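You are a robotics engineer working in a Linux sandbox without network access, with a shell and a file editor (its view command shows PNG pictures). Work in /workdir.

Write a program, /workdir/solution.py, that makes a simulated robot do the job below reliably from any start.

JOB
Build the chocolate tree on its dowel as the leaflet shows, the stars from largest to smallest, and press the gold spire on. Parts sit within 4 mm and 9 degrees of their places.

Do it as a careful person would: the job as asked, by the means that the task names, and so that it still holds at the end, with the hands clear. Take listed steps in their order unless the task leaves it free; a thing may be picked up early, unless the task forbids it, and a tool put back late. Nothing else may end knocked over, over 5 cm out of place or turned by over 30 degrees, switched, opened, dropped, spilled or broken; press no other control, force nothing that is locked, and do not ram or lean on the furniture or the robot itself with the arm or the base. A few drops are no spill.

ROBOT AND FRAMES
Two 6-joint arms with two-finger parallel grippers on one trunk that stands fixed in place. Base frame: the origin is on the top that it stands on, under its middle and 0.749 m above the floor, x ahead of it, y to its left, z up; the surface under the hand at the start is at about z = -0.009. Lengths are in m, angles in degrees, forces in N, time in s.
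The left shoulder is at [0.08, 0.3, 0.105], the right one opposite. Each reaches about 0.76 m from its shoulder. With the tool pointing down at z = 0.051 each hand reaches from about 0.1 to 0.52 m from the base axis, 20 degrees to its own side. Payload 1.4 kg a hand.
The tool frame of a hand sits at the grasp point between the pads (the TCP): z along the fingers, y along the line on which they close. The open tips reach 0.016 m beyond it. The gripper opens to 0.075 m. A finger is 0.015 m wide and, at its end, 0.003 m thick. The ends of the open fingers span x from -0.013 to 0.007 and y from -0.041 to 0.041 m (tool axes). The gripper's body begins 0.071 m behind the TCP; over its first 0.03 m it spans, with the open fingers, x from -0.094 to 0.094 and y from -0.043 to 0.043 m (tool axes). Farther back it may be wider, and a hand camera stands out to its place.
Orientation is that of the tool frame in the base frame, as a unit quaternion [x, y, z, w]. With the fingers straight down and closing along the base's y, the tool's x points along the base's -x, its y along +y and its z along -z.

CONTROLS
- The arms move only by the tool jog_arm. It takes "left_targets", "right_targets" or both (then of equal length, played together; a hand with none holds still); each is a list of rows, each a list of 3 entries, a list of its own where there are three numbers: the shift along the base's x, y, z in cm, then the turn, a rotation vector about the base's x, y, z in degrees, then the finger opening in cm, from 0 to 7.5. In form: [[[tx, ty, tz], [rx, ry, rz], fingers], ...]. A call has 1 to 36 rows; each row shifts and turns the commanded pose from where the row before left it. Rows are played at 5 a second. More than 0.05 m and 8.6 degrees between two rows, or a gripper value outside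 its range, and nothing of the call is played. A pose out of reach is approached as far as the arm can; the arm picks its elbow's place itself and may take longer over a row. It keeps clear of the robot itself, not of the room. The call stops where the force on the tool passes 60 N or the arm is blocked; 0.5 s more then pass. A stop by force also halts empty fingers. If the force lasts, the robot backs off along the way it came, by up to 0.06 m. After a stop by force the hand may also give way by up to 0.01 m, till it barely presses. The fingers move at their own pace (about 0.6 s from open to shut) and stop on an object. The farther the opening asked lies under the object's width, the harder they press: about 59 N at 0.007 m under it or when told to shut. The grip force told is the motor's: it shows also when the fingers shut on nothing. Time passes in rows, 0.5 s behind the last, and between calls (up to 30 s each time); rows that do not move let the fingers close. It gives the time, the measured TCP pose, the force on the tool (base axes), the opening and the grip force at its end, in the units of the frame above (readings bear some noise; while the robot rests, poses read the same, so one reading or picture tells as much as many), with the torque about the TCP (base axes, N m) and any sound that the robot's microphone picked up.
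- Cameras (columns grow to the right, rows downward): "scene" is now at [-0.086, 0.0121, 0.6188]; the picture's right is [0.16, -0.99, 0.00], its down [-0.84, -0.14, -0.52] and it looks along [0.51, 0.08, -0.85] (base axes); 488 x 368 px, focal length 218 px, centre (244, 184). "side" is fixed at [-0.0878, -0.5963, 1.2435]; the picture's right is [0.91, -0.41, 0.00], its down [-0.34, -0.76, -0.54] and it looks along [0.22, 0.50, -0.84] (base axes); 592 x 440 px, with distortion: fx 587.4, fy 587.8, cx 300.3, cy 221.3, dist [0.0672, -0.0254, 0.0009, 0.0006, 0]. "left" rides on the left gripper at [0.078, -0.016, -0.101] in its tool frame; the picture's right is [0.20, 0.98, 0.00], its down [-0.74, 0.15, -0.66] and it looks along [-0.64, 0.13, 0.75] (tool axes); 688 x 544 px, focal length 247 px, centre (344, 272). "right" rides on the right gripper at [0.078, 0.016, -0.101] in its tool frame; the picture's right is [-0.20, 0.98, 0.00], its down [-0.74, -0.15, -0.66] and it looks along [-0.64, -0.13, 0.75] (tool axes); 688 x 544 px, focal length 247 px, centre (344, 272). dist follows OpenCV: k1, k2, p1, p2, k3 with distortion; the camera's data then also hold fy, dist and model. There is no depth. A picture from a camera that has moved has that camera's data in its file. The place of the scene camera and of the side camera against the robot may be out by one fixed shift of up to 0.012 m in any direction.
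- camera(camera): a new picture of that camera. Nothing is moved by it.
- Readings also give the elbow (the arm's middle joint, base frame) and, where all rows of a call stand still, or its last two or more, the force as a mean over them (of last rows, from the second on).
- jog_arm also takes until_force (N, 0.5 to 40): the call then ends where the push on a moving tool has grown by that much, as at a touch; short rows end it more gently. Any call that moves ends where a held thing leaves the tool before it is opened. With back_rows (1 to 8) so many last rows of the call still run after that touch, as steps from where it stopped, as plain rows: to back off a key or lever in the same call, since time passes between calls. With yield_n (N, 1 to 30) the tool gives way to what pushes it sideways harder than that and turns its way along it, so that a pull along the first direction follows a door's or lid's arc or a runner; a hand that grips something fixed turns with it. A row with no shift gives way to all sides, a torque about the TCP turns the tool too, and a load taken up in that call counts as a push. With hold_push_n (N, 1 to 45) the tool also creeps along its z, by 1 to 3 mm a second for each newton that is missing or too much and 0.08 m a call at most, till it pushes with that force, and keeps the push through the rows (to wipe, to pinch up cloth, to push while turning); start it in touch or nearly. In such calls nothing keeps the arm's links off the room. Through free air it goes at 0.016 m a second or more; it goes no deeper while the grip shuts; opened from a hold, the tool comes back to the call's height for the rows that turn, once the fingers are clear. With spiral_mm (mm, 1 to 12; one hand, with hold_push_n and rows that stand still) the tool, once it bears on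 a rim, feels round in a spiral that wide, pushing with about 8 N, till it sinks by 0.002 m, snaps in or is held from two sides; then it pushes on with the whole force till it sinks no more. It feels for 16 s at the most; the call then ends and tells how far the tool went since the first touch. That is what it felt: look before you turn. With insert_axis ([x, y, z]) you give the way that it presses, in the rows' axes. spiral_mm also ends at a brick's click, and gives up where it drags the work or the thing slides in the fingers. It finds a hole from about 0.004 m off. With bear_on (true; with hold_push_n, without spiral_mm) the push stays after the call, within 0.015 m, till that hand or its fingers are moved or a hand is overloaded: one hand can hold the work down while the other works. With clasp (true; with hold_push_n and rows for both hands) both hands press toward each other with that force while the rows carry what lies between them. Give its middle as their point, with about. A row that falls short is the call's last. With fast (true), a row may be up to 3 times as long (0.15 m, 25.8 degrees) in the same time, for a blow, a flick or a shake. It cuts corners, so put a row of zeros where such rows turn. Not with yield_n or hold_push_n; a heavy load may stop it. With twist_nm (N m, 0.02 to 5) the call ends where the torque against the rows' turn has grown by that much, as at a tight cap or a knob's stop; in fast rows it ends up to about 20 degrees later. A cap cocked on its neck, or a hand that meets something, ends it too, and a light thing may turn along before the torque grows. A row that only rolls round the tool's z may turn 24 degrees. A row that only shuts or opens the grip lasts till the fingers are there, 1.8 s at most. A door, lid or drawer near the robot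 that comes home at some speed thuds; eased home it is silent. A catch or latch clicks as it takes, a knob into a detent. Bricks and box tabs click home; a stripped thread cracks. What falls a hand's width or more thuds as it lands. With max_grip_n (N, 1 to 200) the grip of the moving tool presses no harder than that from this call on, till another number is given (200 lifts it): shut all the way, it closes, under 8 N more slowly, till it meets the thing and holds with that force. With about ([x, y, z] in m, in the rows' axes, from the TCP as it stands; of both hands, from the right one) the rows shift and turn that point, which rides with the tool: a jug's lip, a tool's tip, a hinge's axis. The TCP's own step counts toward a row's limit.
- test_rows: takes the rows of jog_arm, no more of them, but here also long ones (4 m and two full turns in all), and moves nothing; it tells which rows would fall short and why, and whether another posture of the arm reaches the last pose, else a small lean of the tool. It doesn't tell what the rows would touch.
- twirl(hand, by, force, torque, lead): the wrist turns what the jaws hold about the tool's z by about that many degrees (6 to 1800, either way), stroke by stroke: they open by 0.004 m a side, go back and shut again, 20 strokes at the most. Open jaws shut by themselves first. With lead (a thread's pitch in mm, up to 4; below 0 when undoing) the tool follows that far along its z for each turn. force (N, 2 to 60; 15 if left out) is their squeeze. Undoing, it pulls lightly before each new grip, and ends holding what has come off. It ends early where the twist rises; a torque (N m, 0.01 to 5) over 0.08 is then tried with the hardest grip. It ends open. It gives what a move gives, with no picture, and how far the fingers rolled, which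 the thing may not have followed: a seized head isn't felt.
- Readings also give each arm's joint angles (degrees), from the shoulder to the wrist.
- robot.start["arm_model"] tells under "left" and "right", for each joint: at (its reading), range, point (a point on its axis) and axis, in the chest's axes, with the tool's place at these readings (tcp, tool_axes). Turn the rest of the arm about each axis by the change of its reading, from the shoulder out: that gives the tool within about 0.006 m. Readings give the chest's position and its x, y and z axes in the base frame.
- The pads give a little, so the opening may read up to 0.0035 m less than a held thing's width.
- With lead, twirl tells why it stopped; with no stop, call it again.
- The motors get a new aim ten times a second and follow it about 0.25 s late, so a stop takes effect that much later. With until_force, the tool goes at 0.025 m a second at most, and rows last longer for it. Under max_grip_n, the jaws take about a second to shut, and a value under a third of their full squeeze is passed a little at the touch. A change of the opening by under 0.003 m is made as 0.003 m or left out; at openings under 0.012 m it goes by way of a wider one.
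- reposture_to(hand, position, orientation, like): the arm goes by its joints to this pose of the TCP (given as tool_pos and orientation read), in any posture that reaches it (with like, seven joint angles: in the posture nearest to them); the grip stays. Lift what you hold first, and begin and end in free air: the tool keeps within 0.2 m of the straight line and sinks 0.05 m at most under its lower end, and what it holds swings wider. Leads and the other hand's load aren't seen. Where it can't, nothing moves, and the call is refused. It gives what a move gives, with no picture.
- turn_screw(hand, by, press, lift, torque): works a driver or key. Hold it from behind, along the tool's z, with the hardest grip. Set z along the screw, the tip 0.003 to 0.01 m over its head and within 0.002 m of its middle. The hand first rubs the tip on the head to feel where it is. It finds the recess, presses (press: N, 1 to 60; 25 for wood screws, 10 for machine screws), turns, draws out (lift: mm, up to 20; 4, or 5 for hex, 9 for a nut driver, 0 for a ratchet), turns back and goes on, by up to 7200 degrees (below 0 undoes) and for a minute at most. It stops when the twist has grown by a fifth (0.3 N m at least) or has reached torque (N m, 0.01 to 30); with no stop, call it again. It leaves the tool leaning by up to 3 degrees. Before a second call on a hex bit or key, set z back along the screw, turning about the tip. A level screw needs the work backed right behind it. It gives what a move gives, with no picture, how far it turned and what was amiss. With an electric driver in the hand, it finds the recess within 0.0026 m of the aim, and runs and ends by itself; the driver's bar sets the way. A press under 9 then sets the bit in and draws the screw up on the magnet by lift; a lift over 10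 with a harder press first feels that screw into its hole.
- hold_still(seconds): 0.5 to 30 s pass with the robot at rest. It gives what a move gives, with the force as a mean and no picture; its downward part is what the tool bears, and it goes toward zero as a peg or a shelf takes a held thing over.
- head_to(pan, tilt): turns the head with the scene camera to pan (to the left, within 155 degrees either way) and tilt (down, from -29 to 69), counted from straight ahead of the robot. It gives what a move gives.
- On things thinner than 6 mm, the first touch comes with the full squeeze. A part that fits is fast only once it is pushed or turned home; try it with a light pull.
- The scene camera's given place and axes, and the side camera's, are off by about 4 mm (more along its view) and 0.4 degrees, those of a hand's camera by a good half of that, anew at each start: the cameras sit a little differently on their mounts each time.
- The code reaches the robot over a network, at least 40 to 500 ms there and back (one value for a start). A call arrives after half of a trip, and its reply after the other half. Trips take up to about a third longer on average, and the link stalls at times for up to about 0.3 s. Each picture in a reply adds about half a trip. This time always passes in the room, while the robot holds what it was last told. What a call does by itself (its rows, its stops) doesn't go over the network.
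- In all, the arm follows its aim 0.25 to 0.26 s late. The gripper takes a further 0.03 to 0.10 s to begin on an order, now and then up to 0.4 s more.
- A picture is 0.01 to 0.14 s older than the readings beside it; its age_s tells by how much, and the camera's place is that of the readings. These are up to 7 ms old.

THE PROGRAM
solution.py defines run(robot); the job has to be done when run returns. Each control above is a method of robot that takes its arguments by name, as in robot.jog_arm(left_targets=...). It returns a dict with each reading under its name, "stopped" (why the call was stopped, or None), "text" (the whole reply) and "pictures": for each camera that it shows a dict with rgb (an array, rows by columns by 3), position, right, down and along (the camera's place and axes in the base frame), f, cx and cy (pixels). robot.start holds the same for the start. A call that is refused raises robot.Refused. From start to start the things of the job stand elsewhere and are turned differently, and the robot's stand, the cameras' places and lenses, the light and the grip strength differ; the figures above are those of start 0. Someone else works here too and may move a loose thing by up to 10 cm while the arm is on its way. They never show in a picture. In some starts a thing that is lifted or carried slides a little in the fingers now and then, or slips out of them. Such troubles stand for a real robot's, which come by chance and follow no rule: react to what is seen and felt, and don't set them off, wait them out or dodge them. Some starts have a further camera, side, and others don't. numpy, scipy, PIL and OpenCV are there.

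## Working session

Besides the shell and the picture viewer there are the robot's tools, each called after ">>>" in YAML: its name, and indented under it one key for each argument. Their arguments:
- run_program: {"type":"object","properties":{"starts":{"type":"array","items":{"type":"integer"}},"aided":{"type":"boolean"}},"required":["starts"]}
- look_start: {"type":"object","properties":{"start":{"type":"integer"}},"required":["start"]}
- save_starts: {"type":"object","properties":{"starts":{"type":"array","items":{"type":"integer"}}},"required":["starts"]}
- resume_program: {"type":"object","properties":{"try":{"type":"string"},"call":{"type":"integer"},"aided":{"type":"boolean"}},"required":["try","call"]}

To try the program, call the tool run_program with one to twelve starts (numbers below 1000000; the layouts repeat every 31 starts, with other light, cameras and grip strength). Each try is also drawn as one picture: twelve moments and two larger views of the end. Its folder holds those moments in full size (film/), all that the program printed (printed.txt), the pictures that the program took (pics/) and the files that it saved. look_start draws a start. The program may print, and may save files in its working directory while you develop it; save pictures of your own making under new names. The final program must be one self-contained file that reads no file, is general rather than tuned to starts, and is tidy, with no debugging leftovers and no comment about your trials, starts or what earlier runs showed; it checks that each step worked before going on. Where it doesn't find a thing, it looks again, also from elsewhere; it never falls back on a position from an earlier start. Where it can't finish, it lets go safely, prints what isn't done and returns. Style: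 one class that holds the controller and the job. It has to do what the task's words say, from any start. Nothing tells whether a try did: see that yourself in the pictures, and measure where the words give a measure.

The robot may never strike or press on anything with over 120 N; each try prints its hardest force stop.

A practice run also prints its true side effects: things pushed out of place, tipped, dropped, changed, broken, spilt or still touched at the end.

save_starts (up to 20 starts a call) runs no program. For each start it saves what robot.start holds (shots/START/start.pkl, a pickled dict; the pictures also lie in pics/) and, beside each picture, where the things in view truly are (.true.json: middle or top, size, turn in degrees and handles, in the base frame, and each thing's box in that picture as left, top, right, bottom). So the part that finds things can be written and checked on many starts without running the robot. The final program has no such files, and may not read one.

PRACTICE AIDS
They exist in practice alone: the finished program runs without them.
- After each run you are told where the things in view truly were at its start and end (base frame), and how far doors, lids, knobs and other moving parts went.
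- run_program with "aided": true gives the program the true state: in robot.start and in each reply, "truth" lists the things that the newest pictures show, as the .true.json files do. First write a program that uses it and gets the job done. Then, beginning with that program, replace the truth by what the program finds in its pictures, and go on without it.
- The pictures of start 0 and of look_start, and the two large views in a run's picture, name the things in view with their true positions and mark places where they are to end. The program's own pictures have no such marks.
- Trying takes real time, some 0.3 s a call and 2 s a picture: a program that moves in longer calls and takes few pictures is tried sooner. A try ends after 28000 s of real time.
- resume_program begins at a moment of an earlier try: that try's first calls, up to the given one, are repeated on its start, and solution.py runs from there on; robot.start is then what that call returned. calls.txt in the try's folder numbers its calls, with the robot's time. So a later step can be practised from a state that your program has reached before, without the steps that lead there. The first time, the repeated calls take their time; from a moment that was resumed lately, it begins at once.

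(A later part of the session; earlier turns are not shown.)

```bash
cd /workdir; ls; wc -l src/*.py; cat src/a_head.py
```

```text
__pycache__
dev
pics
runs
shots
solution.py
src
start0
v
  600 src/a_head.py
  392 src/b_mind.py
  289 src/c_move.py
  152 src/d_plan.py
  260 src/e_job.py
 1693 total
"""Builds the chocolate tree on its dowel and presses the spire on.

One Kalman filter holds the errors of both arms and of the cameras together with the pose of
every thing. It is fed by fitting the outlines of the things to the edges in each picture.
Lengths are in m and angles in radians, unless a name or a comment says otherwise.
"""
from functools import lru_cache
from types import SimpleNamespace as Record

import cv2
import numpy as np
from scipy import ndimage
from scipy.sparse.csgraph import dijkstra
from scipy.spatial import ConvexHull
from scipy.spatial.transform import Rotation

MM = 1e-3
DEG = np.pi / 180
UP = np.array([0.0, 0.0, 1.0])

# The parts, as the leaflet orders them. A star is given by the radii of its tips and notches.
STARS = {"star 1": (66, 28.8), "star 2": (58, 26.8), "star 3": (50, 24.8),
         "star 4": (43, 22.8), "star 5": (36, 20.8), "star 6": (29, 18.8)}
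ORDER = ["trunk", "star 1", "ring", "star 2", "ring", "star 3", "ring", "star 4", "ring",
         "star 5", "ring", "star 6", "spire"]
FOOT_TOP = 24 * MM
DOWEL_TOP = 206 * MM

# The arms: joint ranges, joint stiffness in N m / rad and the TCP as seen from the wrist.
JOINT_LOW = np.array([-148, -88, 2, -88, 2, -118]) * DEG
JOINT_HIGH = np.array([173, 118, 175, 88, 178, 118]) * DEG
STIFFNESS = np.array([370.0, 370.0, 400.0, 17.0, 17.0, 17.0])
UPPER_ARM, FOREARM, WRIST_LINK, ELBOW_BEND = 0.264, 0.25224, 0.0741, 13.76 * DEG
WRIST_TO_TCP = np.array([0.044, 0.0, 0.1663])
MAX_GAP = 75 * MM

# How the job is done.
HOVER = 50 * MM       # over the table, before a part is taken or put down
APPROACH = 25 * MM    # over the dowel, before a part is threaded
DETOUR = 3.0          # the cost of putting a part down on the way to take it anew
CREEP = np.array([0.4 * MM, 0.15 * MM, 0.4 * MM, 0.3 * DEG, 0.8 * DEG, 0.3 * DEG])  # of a part in the fingers
PRESS = 70.0          # the hardest push that is asked of an arm, in N; it gives about 0.7 of it


# ---------------------------------------------------------------- poses

def vec(x, y, z):
    return np.stack(np.broadcast_arrays(x, y, z), -1).astype(float)


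def norm(v):
    return np.linalg.norm(v, axis=-1)


def frame(place=(0, 0, 0), axes=np.eye(3)):
    """Homogeneous poses; like all helpers here it takes one item or a batch."""
    place = np.asarray(place, float)
    pose = np.zeros(np.broadcast_shapes(place.shape[:-1], axes.shape[:-2]) + (4, 4))
    pose[..., :3, :3], pose[..., :3, 3], pose[..., 3, 3] = axes, place, 1
    return pose


def turn(v):
    return Rotation.from_rotvec(np.reshape(v, (-1, 3))).as_matrix().reshape(np.shape(v) + (3,))


def turn_vector(axes):
    return Rotation.from_matrix(axes.reshape(-1, 3, 3)).as_rotvec().reshape(axes.shape[:-1])


def to_pose(step):
    return frame(step[..., :3], turn(step[..., 3:]))


def to_step(pose):
    return np.concatenate([pose[..., :3, 3], turn_vector(pose[..., :3, :3])], -1)


def inverse(pose):
    return np.linalg.inv(pose)


def apply(pose, points):
    return points @ np.swapaxes(pose[..., :3, :3], -1, -2) + pose[..., None, :3, 3]


def moved(pose, by):
    return frame(pose[..., :3, 3] + by, pose[..., :3, :3])


def bearing(heading):
    return vec(np.cos(heading), np.sin(heading), 0)


def heading_of(v):
    return np.arctan2(v[..., 1], v[..., 0])


def wrap(angle, period=2 * np.pi):
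    return (angle + period / 2) % period - period / 2


def attitude(heading, tilt):
    """Tool axes with a level grip line; tilt 0 points down, 90 degrees along the heading."""
    ahead, tilt = bearing(heading), np.asarray(tilt, float)[..., None]
    z = np.sin(tilt) * ahead - np.cos(tilt) * UP
    x = -np.cos(tilt) * ahead - np.sin(tilt) * UP
    return np.stack([x, np.cross(z, x), z], -1)


# ---------------------------------------------------------------- arm kinematics

def arm_base(side):
    return np.array([0.06, 0.3 * side, 0.105])


def arm_chain(side, q):
    """Points on the six joint axes, the axes and the tool pose; side is 1 on the left."""
    out = bearing(-side * q[..., 0])
    across = np.cross(UP, out)

    def link(pitch):
        return np.sin(pitch)[..., None] * out + np.cos(pitch)[..., None] * UP

    pitch = q[..., 1:4].sum(-1)
    swing, roll = side * (q[..., 4:5] - np.pi / 2), -side * q[..., 5:6]
    shoulder = arm_base(side) + 0.02 * out
    elbow = shoulder + UPPER_ARM * link(q[..., 1])
    forearm = elbow + FOREARM * link(q[..., 1] + q[..., 2] - ELBOW_BEND)
    wrist = forearm + WRIST_LINK * link(pitch)
    z = np.cos(swing) * link(pitch) + np.sin(swing) * across
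    hinge = link(pitch + np.pi / 2)
    x = np.cos(roll) * hinge + np.sin(roll) * np.cross(z, hinge)
    axes = np.stack([x, np.cross(z, x), z], -1)
    points = np.stack([shoulder - 0.02 * out, shoulder, elbow, forearm, wrist, wrist], -2)
    spins = np.stack([0 * out - side * UP, across, across, across, side * hinge, -side * z], -2)
    return points, spins, frame(wrist + axes @ WRIST_TO_TCP, axes)


def arm_joints(side, tool):
    """Joint angles for tool poses; a pose too far away gives a straight elbow, out of range."""
    wrist = tool[..., :3, 3] - tool[..., :3, :3] @ WRIST_TO_TCP - arm_base(side)
    heading = heading_of(wrist)
    out, x, z = bearing(heading), tool[..., :3, 0], tool[..., :3, 2]
    pitch = np.arctan2((z * out).sum(-1), z[..., 2]) % (2 * np.pi)
    r = norm(wrist[..., :2]) - 0.02 - WRIST_LINK * np.sin(pitch)
    h = wrist[..., 2] - WRIST_LINK * np.cos(pitch)
    cosine = (r * r + h * h - UPPER_ARM ** 2 - FOREARM ** 2) / (2 * UPPER_ARM * FOREARM)
    bend = np.arccos(np.clip(cosine, -1, 1))
    lift = np.arctan2(r, h) - np.arctan2(FOREARM * np.sin(bend), UPPER_ARM + FOREARM * np.cos(bend))
    swing = np.arcsin(np.clip((z * np.cross(UP, out)).sum(-1), -1, 1))
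    hinge = np.cos(pitch)[..., None] * out - np.sin(pitch)[..., None] * UP
    roll = np.arctan2((x * np.cross(z, hinge)).sum(-1), (x * hinge).sum(-1))
    return np.stack([-side * heading, lift, bend + ELBOW_BEND, pitch - lift - bend - ELBOW_BEND,
                     np.pi / 2 + side * swing, -side * roll], -1)


def joint_room(q):
    """How far joint angles are from the ends of their ranges and from a stretched elbow."""
    return np.minimum(np.minimum(q - JOINT_LOW, JOINT_HIGH - q).min(-1),
                      (q[..., 2] - ELBOW_BEND - 12 * DEG) / 2)


def joint_distance(a, b):
    """About how far the hand moves from one set of joint angles to another."""
    return norm((a - b) * [0.4, 0.4, 0.3, 0.22, 0.16, 0.1])


def press_lead(side, q):
    """How far the joints' aims must lead their angles for the tool to push down with 1 N."""
    points, spins, tool = arm_chain(side, q)
    return (np.cross(tool[..., None, :3, 3] - points, -UP) * spins).sum(-1) / STIFFNESS


def weight_torques(side, q):
    points, spins, tool = arm_chain(side, q)
    middles = (points[..., 1:5, :] + points[..., 2:, :]) / 2
    hand = apply(tool, np.array([[-0.035, 0.0, -0.085]]))
    masses = np.concatenate([middles[..., :1, :], middles, hand], -2)
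    weights = 9.81 * np.triu(np.tile([0, 1.2, 1.2, 0.4, 0.35, 0.8], (6, 1)))
    levers = weights @ masses - weights.sum(1)[:, None] * points
    return (np.cross(levers, -UP) * spins).sum(-1)


# ---------------------------------------------------------------- shapes

def convex(points):
    points = np.reshape(points, (-1, 3))
    planes = np.unique(ConvexHull(points).equations.round(6), axis=0)
    centre = (points.min(0) + points.max(0)) / 2
    return Record(planes=planes, centre=centre, radius=norm(points - centre).max())


def box(xs, ys, zs):
    return convex(np.array([(x, y, z) for x in xs for y in ys for z in zs]) * MM)


def solid(edges, pieces, flanks=None, shine=0.0):
    """A shape; shine is the share of its outline that reflections are expected to spoil."""
    edges = np.vstack(edges)
    return Record(edges=edges, pieces=pieces, flanks=flanks, shine=shine,
                  radius=norm(edges[:, :2]).max(), height=edges[:, 2].max())


def edge_line(a, b, face, other, spacing, sharp=True):
    """Samples of a straight edge: place, run, the normals of its two faces, and sharpness."""
    count = max(1, round(norm(b - a) / spacing))
    places = a + np.outer((np.arange(count) + 0.5) / count, b - a)
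    return np.c_[places, np.tile(np.r_[(b - a) / count, face, other, sharp], (count, 1))]


def lathe(profile, cuts, shine=0.0, spacing=0.7 * MM):
    """A turned shape from (radius, height) corners in mm; cuts part it into convex pieces."""
    profile = np.array(profile, float) * MM
    runs = np.diff(profile, axis=0)
    normals = runs[:, ::-1] * [1, -1] / norm(runs)[:, None]
    edges = []
    for (r, z), a, b in zip(profile[1:], normals, normals[1:]):
        count = int(np.clip(2 * np.pi * r / spacing, 8, 240))
        out = bearing(np.arange(count) * 2 * np.pi / count)
        edges.append(np.c_[r * out + z * UP, np.cross(UP, out) * 2 * np.pi * r / count,
                           a[0] * out + a[1] * UP, b[0] * out + b[1] * UP,
                           np.full(count, a @ b < 0.6)])
    flanks = [edge_line(vec(a[0], 0, a[1]), vec(b[0], 0, b[1]), vec(n[0], 0, n[1]), UP, spacing)
              for a, b, n in zip(profile, profile[1:], normals) if n[0] > 0.1]
    around = bearing(np.arange(16) * np.pi / 8)
    pieces = [convex([r * around + z * UP for r, z in profile[a:b + 1]]) for a, b in cuts]
    return solid(edges, pieces, np.vstack(flanks), shine)


def bead(radius, height):
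    return lathe([(4.5, 1), (4.5, 0), (radius, 0), (radius, height), (4.5, height), (4.5, height - 1)],
                 [(2, 3)])


def star(tip, notch):
    point = np.array([[tip, -2.3, 0], [tip, 2.3, 0], [notch * 0.866, notch * 0.5, 0]]) * MM
    corners = np.vstack([point @ turn(UP * k * np.pi / 3).T for k in range(6)])
    nexts = np.roll(corners, -1, 0)
    faces = np.cross(nexts - corners, UP) / norm(nexts - corners)[:, None]
    top = 12 * MM * UP
    edges = [bead(14, 12).edges]
    edges[0] = edges[0][norm(edges[0][:, :2]) < 5 * MM]
    for lift, flat in ((0 * top, -UP), (top, UP)):
        edges += [edge_line(a + lift, b + lift, n, flat, MM) for a, b, n in zip(corners, nexts, faces)]
    edges += [edge_line(a, a + top, n, m, MM, False)
              for a, n, m in zip(corners, faces, np.roll(faces, 1, 0))]
    bars = [corners[(np.array([-1, 0, 1, 2, 8, 9, 10, 11]) + 3 * k) % 18] for k in range(3)]
    return solid(edges, [convex([bar, bar + top]) for bar in bars])


def leaflet(lean=27 * DEG):
    """A leaning A3 card with its boldest print; it looks along -y from the middle of its lower edge."""
    rise, face = vec(0, np.sin(lean), np.cos(lean)), vec(0, -np.cos(lean), np.sin(lean))
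    strokes = [[(-210, 297), (210, 297), (210, 0), (-210, 0), (-210, 297)],
               [(-20, 14), (2, 80), (24, 14), (-20, 14)], [(-190, 184), (200, 184)], [(-190, 97), (60, 97)],
               (136, 46) + 34 * bearing(np.linspace(0, 2 * np.pi, 17))[:, :2]]
    strokes = [np.array([vec(u, 0, 0) + h * rise for u, h in stroke]) * MM for stroke in strokes]
    edges = [edge_line(a, b, face, face, 4 * MM) for line in strokes for a, b in zip(line, line[1:])]
    body = convex(np.r_[strokes[0], vec([-0.21, 0.21], 0.195, 0)])
    return solid(edges, [body])


@lru_cache(64)
def gripper(gap_mm):
    """The fingers' outline as the hand camera sees it, the hand's solids, and balls that fill it."""
    rim = np.array([(6.3, 19.3, -40.7), (6.2, 7.6, -12.5), (6.3, 2.7, 14.8), (5.8, 0.1, 14.2),
                    (-4.4, 0, 14.4), (-17.3, 0.1, 0.3), (-53.3, 2.6, -39.2)])
    sections = [(14.8, -4.5, 2.7), (-12.5, -29, 7.6), (-41, -55, 19.5), (-71, -90, 26)]
    finger = ([(x, 1.2, 13, 2.5) for x in (-3, 4)] + [(x, 2, 6, 3) for x in (-9, -3, 3.5)]
              + [(x, 3, -3, 4.5) for x in (-16, -7, 2)] + [(x, 4, -14, 6.5) for x in (-24, -12, 0)]
              + [(x, 6, -27, 9) for x in (-34, -18, -2)] + [(x, 9, -42, 12) for x in (-46, -25, -4)]
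              + [(x, 11, -58, 14) for x in (-60, -32, -6)])
    balls = [(x, y, -86, 19) for x in (-78, -44, -10) for y in (-32, 0, 32)]
    balls += [(-44, 0, -115, 34), (-44, 0, -145, 36), (5, 0, -115, 22), (45, 0, -115, 22)]
    balls += [(x, y, z, 13) for x, z in ((83, -106), (91, -115)) for y in (-26, -9, 9, 26)]
    pieces = [box((-94, 8), (-50, 50), (-105, -66)), box((-76, -12), (-32, 32), (-200, -100))]
    edges, facing = [], vec(0.6, 0, -0.8)
    for side in (1, -1):
        def place(points):
            return (np.array(points, float) + [0, gap_mm / 2, 0]) * [1, side, 1] * MM

        edges += [edge_line(a, b, facing, facing, MM) for a, b in zip(place(rim), place(rim)[1:])]
        rings = [place([(x, y, z) for x in (back, 6.3) for y in (0, thick)]) for z, back, thick in sections]
        pieces += [convex(pair) for pair in zip(rings, rings[1:])]
        balls += [(x, side * (y + gap_mm / 2), z, r) for x, y, z, r in finger]
    return Record(edges=edges, pieces=pieces, balls=np.array(balls) * MM)


SHAPES = {name: star(*radii) for name, radii in STARS.items()}
SHAPES["trunk"] = bead(18.8, 26)
SHAPES["ring"] = bead(14, 14)
SHAPES["leaflet"] = leaflet()
SHAPES["foot"] = lathe([(1, 0), (75, 0), (75, 21), (72, 24), (4, 24), (4, 203), (2.5, 206), (0.1, 206)],
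                       [(1, 3), (4, 6)])
SHAPES["spire"] = lathe([(5.2, 1), (5.2, 0), (11.7, 0), (11.7, 20.2), (8, 20.7), (8, 22.5), (10.9, 25.7),
                         (12.7, 29.7), (13, 34.1), (11.8, 38.3), (9.3, 41.9), (5.8, 44.4), (0.9, 68), (0.1, 68)],
                        [(2, 3), (5, 11), (11, 12)], shine=0.15)


def shape_edges(shape, eye):
    """The edges of a shape that face an eye: places, runs, and the outward side of silhouettes."""
    place, run, a, b = (shape.edges[:, i:i + 3] for i in (0, 3, 6, 9))
    front_a, front_b = (((eye - place) * n).sum(1) > 0 for n in (a, b))
    rim = front_a != front_b
    keep = rim | (front_a & (shape.edges[:, 12] > 0))
    found = [np.c_[place, run, (a + b) * rim[:, None]][keep]]
    if shape.flanks is not None:
        r, z, dr, dz, nr, nz = shape.flanks[:, [0, 2, 3, 5, 6, 8]].T[..., None]
        cosine = ((r - nz / nr * (eye[2] - z)) / max(norm(eye[:2]), MM))[:, 0]
        for side in (1, -1):
            out = bearing(heading_of(eye) + side * np.arccos(np.clip(cosine, -1, 1)))
            found.append(np.c_[r * out + z * UP, dr * out + dz * UP, nr * out + nz * UP][abs(cosine) < 1])
    found = np.vstack(found)
    return found[:, :3], found[:, 3:6], found[:, 6:]


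def passes_within(points, eye, centres, radii):
    """For each point and ball, whether the ray from the point to the eye meets the ball."""
    rays, centres = points - eye, centres - eye
    along, length = rays @ centres.T, (rays * rays).sum(1)[:, None]
    t = np.clip(along / length, 0, 1)
    return (centres * centres).sum(1) - 2 * t * along + t * t * length < radii ** 2


def screened(pieces, points, eye, grow):
    """Whether convex pieces, grown by a margin, stand between points and the eye."""
    near = passes_within(points, eye, np.array([p.centre for p in pieces]),
                         np.array([p.radius + 2 * grow for p in pieces]))
    hit = np.zeros(len(points), bool)
    for k in np.flatnonzero(near.any(0)):
        normals, offsets = pieces[k].planes[:, :3], pieces[k].planes[:, 3] - grow
        a, b = points[near[:, k]] @ normals.T + offsets, normals @ eye + offsets
        t = a / (a - b + 1e-12)
        enter = np.where(a > 0, np.where(b > 0, 2, t), 0).max(1)
        hit[near[:, k]] |= enter < np.where(b > 0, t, 1).min(1)
    return hit


# ---------------------------------------------------------------- pictures

def picture_pose(picture):
    axes = np.c_[picture["right"], picture["down"], picture["along"]]
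    return frame(picture["position"], Rotation.from_matrix(axes).as_matrix())


def pixels(view, points):
    return points[..., :2] / np.maximum(points[..., 2:], MM) * view.focal + view.centre


def in_picture(view, uv, border=3):
    return ((uv > border) & (uv < view.size - 1 - border)).all(-1)


def sample(image, uv):
    uv = np.asarray(uv, np.float32)
    return cv2.remap(image, uv[..., 0], uv[..., 1], cv2.INTER_LINEAR)


def edge_field(image, full):
    """The doubled direction of the colour gradient, of unit length from a contrast of full on."""
    gx, gy = cv2.Sobel(image, -1, 1, 0, scale=0.125), cv2.Sobel(image, -1, 0, 1, scale=0.125)
    xx, xy, yy = (gx * gx).sum(2), (gx * gy).sum(2), (gy * gy).sum(2)
    power = xx + yy + 1e-6
    return np.dstack([xx - yy, 2 * xy]) * (np.minimum(np.sqrt(power) / full, 1) / power)[..., None]


def agreement(field, uv, normals):
    """From -1 to 1: how well the picture's edges at uv run across the normals."""
    doubled = np.c_[normals[:, 0] ** 2 - normals[:, 1] ** 2, 2 * normals[:, 0] * normals[:, 1]]
    return (sample(field, uv) * doubled).sum(-1)


def nearest_edges(view, uv, normals, reach):
    """Along each normal, the way to the best edge, its contrast, and +1 if it gets brighter."""
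    ts = np.arange(-reach - 1, reach + 1.01, 0.5)
    line = uv[:, None] + normals[:, None] * ts[:, None]
    beside = (normals[:, ::-1] * [1, -1])[:, None]
    colours = sum(sample(view.image, line + k * beside) for k in (-0.8, 0, 0.8)) / 3
    change = colours[:, 2:] - colours[:, :-2]
    slope, ts = norm(change), ts[1:-1]
    peak = (slope[:, 1:-1] >= slope[:, 2:]) & (slope[:, 1:-1] > slope[:, :-2])
    merit = peak * np.sqrt(slope[:, 1:-1]) * np.exp(-0.8 * (ts[1:-1] / reach) ** 2)
    i, j = np.arange(len(uv)), merit.argmax(1) + 1
    a, b, c = slope[i, j - 1], slope[i, j], slope[i, j + 1]
    way = ts[j] + 0.25 * np.clip((a - c) / np.minimum(a - 2 * b + c, -1e-6), -2, 2)
    return way, b * (merit.max(1) > 0), np.tanh(change[i, j].sum(-1) / 60)


def trace(view, shape, pose, hidden=None, spacing=2.5):
    """The visible outline of a shape posed in the camera's frame, a sample every few pixels."""
    eye = inverse(pose)[:3, 3]
    place, run, outward = shape_edges(shape, eye)
    seen = apply(pose, place)
    uv = pixels(view, seen)
    along = pixels(view, apply(pose, place + run)) - uv
    length = norm(along) * (in_picture(view, uv) & (seen[:, 2] > 0.02))
    spacing = max(spacing, length.sum() * spacing / 1000)
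    keep = np.flatnonzero(np.diff(np.floor(np.cumsum(length) / spacing), prepend=0) > 0)
    if shape.pieces:
        keep = keep[~screened(shape.pieces, place[keep], eye, -0.25 * MM)]
    total = len(keep)
    if hidden and total:
        keep = keep[~hidden(seen[keep])]
    place, seen = place[keep], seen[keep]
    normals = along[keep, ::-1] * [1, -1] / length[keep, None]
    pull = np.c_[normals, -(normals * seen[:, :2]).sum(1) / seen[:, 2]] * view.focal / seen[:, 2:]
    pull = pull @ pose[:3, :3]
    outward = np.sign((pull * outward[keep]).sum(1))
    weight = np.where(outward == 0, 0.4, np.where(place[:, 2] < 1e-6, 0.6, 1.0))
    return Record(place=place, uv=uv[keep], normals=normals, outward=outward, weight=weight,
                  slopes=np.c_[pull, np.cross(place, pull)], shown=len(keep) / max(total, 1))


def sweep(view, outline, pose, spread, rng, most=8000):
    """The step from a pose, within its spread, that lays an outline best on the picture's edges."""
    values, vectors = np.linalg.eigh(spread)
    root = vectors * np.sqrt(np.maximum(values, 0))
    _, sizes, ways = np.linalg.svd(outline.slopes @ root / len(outline.uv) ** 0.5, full_matrices=False)
    ways, sizes = ways[sizes > 0.5] @ root.T, sizes[sizes > 0.5]
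    if not len(sizes):
        return np.zeros(6)
    some = slice(None, None, len(outline.uv) // 70 + 1)
    weight = outline.weight[some] / outline.weight[some].sum()
    count = int(min(most, np.prod(1 + 4 * sizes)))
    tries = rng.uniform(-3.3, 3.3, (count, len(sizes)))
    tries[0] = 0
    for field, scatter in ((view.wide_field, 2.0), (view.field, 0.8), (view.field, None)):
        uv = pixels(view, apply(pose @ to_pose(tries @ ways), outline.place[some]))
        score = agreement(field, uv, outline.normals[some]) @ weight - 0.006 * (tries ** 2).sum(1)
        best = tries[np.argsort(-score)[:max(4, count // 100)]]
        if scatter:
            near = np.repeat(best, 15, 0)
            tries = np.vstack([best, near + rng.normal(size=near.shape) * np.minimum(scatter / sizes, 0.7)])
    return best[0] @ ways


def fit_outline(view, shape, pose, spread, step, hidden=None):
    """Refines a step from a pose on the edges; gives what they tell of it, and how well they fit."""
    for reach in (3.5, 2.5, 2.0, 1.5):
        outline = trace(view, shape, pose @ to_pose(step), hidden)
        if len(outline.uv) < 8:
            return None
        way, contrast, brighter = nearest_edges(view, outline.uv, outline.normals, reach)
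        found = outline.uv + outline.normals * way[:, None]
        clean = np.clip(agreement(view.fine_field, found[None], outline.normals)[0] / 0.7, 0, 1)
        # Light blooms into the dark. What is left of such errors is shared by all the edges.
        way = way + 0.22 * brighter + 0.1 * outline.outward
        shared = np.c_[0.12 * outline.normals, 0.15 * outline.outward, 0.2 * brighter]
        slopes, target, miss = np.c_[outline.slopes, shared], way + outline.slopes @ step, way
        for scale in (0.8 * reach, 0.5 * reach, 0.4 * reach):
            weight = outline.weight * clean * np.minimum(contrast / 10, 1) / (1 + (miss / scale) ** 2) ** 2
            weighted = slopes.T * weight / 0.5 ** 2
            both, pulls = weighted @ slopes, weighted @ target
            loose = np.linalg.inv(both[6:, 6:] + np.eye(4))
            info = both[:6, :6] - both[:6, 6:] @ loose @ both[6:, :6]
            pull = pulls[:6] - both[:6, 6:] @ loose @ pulls[6:]
            lever = np.linalg.solve(np.eye(6) + info @ spread, pull)
            step = spread @ lever
            miss = target - slopes @ np.r_[step, loose @ (pulls[6:] - both[6:, :6] @ step)]
    quality = np.average(clean * (contrast > 0) * np.exp(-(miss / 0.9) ** 4), weights=outline.weight ** 1.5)
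    return Record(step=step, info=info, pull=pull, surprise=lever @ step, quality=quality + shape.shine,
                  outline=outline, miss=miss, weight=weight)


def rank_poses(view, shape, poses, eye):
    """How well a shape, seen as from an eye in its frame, lies on a picture's edges at many poses."""
    place, run, _ = shape_edges(shape, eye)
    length = np.cumsum(norm(run) * ~screened(shape.pieces, place, eye, -0.25 * MM))
    some = np.searchsorted(length, (np.arange(100) + 0.5) / 100 * length[-1])
    scores = []
    for batch in np.array_split(poses, len(poses) // 4000 + 1):
        uv = pixels(view, apply(batch, place[some]))
        u, v = np.moveaxis(pixels(view, apply(batch, place[some] + run[some])) - uv, -1, 0)
        doubled = np.stack([v * v - u * u, -2 * u * v], -1) / (u * u + v * v + 1e-9)[..., None]
        scores.append((sample(view.wide_field, uv) * doubled).sum(-1).mean(-1))
    return np.concatenate(scores)


def tint_map(view, uv, valid):
    """For a grid on the table: how much lighter, redder and yellower each cell is than the top."""
    logs = np.log(sample(view.image, uv) + 8)
    sparse, known = logs[::8, ::8], valid[::8, ::8]
    sparse = np.where(known[..., None], sparse, np.median(sparse[known], 0))
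    plain = cv2.resize(ndimage.median_filter(sparse, (15, 15, 1)), valid.shape[::-1])
    r, g, b = np.moveaxis(logs - plain, -1, 0)
    return np.dstack([(r + g + b) / 3, r - g, g - b])


def blobs(tint, valid):
    """The middles (row, column) and inner radii, in cells, of patches that aren't bare table."""
    light, red, yellow = np.moveaxis(cv2.GaussianBlur(tint, (0, 0), 1.0), -1, 0)
    warm = red + yellow
    found = []
    for mask in ((light < -0.3) | (warm > 0.2), (warm > 0.07) & (light > -0.2), (light > 0.13) & (warm > 0.02)):
        mask = cv2.morphologyEx((mask & valid).astype(np.uint8), cv2.MORPH_CLOSE, np.ones((3, 3)))
        mask = ndimage.binary_fill_holes(mask).astype(np.uint8)
        depth = cv2.GaussianBlur(cv2.distanceTransform(mask, cv2.DIST_L2, 5), (0, 0), 1.0)
        peaks = np.argwhere((depth > 2.8) & (depth >= ndimage.maximum_filter(depth, 9)) & valid)
        for cell in sorted(map(tuple, peaks), key=lambda c: -depth[c]):
            if all(np.hypot(*np.subtract(cell, c)) > max(4, r) for c, r in found):
                found.append((cell, depth[cell]))
    return found


# ---------------------------------------------------------------- grips

def lying(name, place, yaw):
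    """The pose of a thing on the table, by the place under its middle."""
    if name != "spire":
        return frame(place, turn(np.multiply.outer(yaw, UP)))
    axes = turn(np.multiply.outer(yaw, UP)) @ turn(vec(0, 88 * DEG, 0))
    return frame(place + 13 * MM * UP - 34 * MM * axes[..., 2], axes)


def middle(name, pose):
    return apply(pose, UP[None] * SHAPES[name].height / 2)[..., 0, :]


def yaw_of(name, pose):
    return heading_of(pose[..., :3, 2 if name == "spire" else 0])


def grip_width(name):
    """A star is held by two neighbouring tips, so that the hand stays clear of the dowel."""
    if name in STARS:
        return (STARS[name][0] + 4) * MM
    return 23.4 * MM if name == "spire" else 2 * SHAPES[name].radius


def open_width(name):
    return min(grip_width(name) + 12 * MM, MAX_GAP)


def grip_headings(name, pose):
    if name in STARS:
        return yaw_of(name, pose) + np.arange(30, 360, 60) * DEG
    if name == "spire":
        return yaw_of(name, pose) + np.add.outer([0, 180], np.arange(-45, 46, 11.25)).ravel() * DEG
    return np.arange(0, 360, 15) * DEG


def grip_pose(name, pose, floor, heading, tilt):
    """The tool pose that takes a thing with the fingertips just above the floor it lies on."""
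    centre, lead = pose[:3, 3], (10 * np.sin(tilt) - np.cos(tilt)) * MM
    if name in STARS:
        lead = lead + (0.866 * STARS[name][0] - 2.2) * MM
        heading = heading + wrap(yaw_of(name, pose) + 30 * DEG - heading, 60 * DEG)
    elif name == "spire":
        centre = centre + 10 * MM * pose[:3, 2]
        if pose[2, 2] < 0.5:
            skew = wrap(yaw_of(name, pose) - heading, np.pi)
            heading = heading + skew * (abs(skew) < 8 * DEG)
    height = floor + (7 * abs(np.sin(tilt)) + 16 * np.cos(tilt) + 2.5) * MM
    place = centre * [1, 1, 0] - np.expand_dims(lead, -1) * bearing(heading) + np.multiply.outer(height, UP)
    return frame(place, attitude(heading, tilt))


def upright_tilt(held):
    """The tilt of the tool at which a held part stands upright."""
    return np.arctan2(-held[0, 2], -held[2, 2])


def upright_pose(held, place, heading, yaw=None):
    """The tool pose that stands a held part upright on a place, a star at a yaw if one is given."""
    axes = attitude(heading, upright_tilt(held))
    axes = turn(np.cross(axes @ held[:3, 2], UP)) @ axes
    if yaw is not None:
        axes = turn(np.multiply.outer(wrap(yaw - heading_of(axes @ held[:3, 0]), 60 * DEG), UP)) @ axes
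    return frame(place - axes @ held[:3, 3], axes)


def resting_pose(name, held, spot, heading):
    """The tool pose that lays a held part on a spot of the table."""
    if name != "spire":
        return upright_pose(held, spot, heading)
    x, _, z = held[:3, 2]
    axes = attitude(heading, np.arctan(-z / x) - np.sign(x) * 2 * DEG)
    return frame(spot + 13 * MM * UP - axes @ middle(name, held), axes)


def headroom(held):
    """How much dowel may stand above a held part's underside before it meets the gripper's body."""
    (x, _, z), (sine, _, cosine) = held[:3, 3], -held[:3, 2]
    way = (z + 66 * MM) / max(cosine, 0.01)
    passes = (x - way * sine + 94 * MM) * cosine < -6 * MM
    return DOWEL_TOP if passes or cosine < 0.1 else way - 4 * MM * abs(sine) / cosine


def standoff(heading):
    """Where a tool waits, from a grip on the tree."""
    return 12 * MM * UP - 50 * MM * bearing(heading)


def eased(count):
    return (1 - np.cos(np.arange(1, count + 1) * np.pi / count)) / 2


def looseness(shift, yaw, lift=0.2 * MM, tilt=0.2 * DEG):
    return np.array([shift, shift, lift, tilt, tilt, yaw])
```

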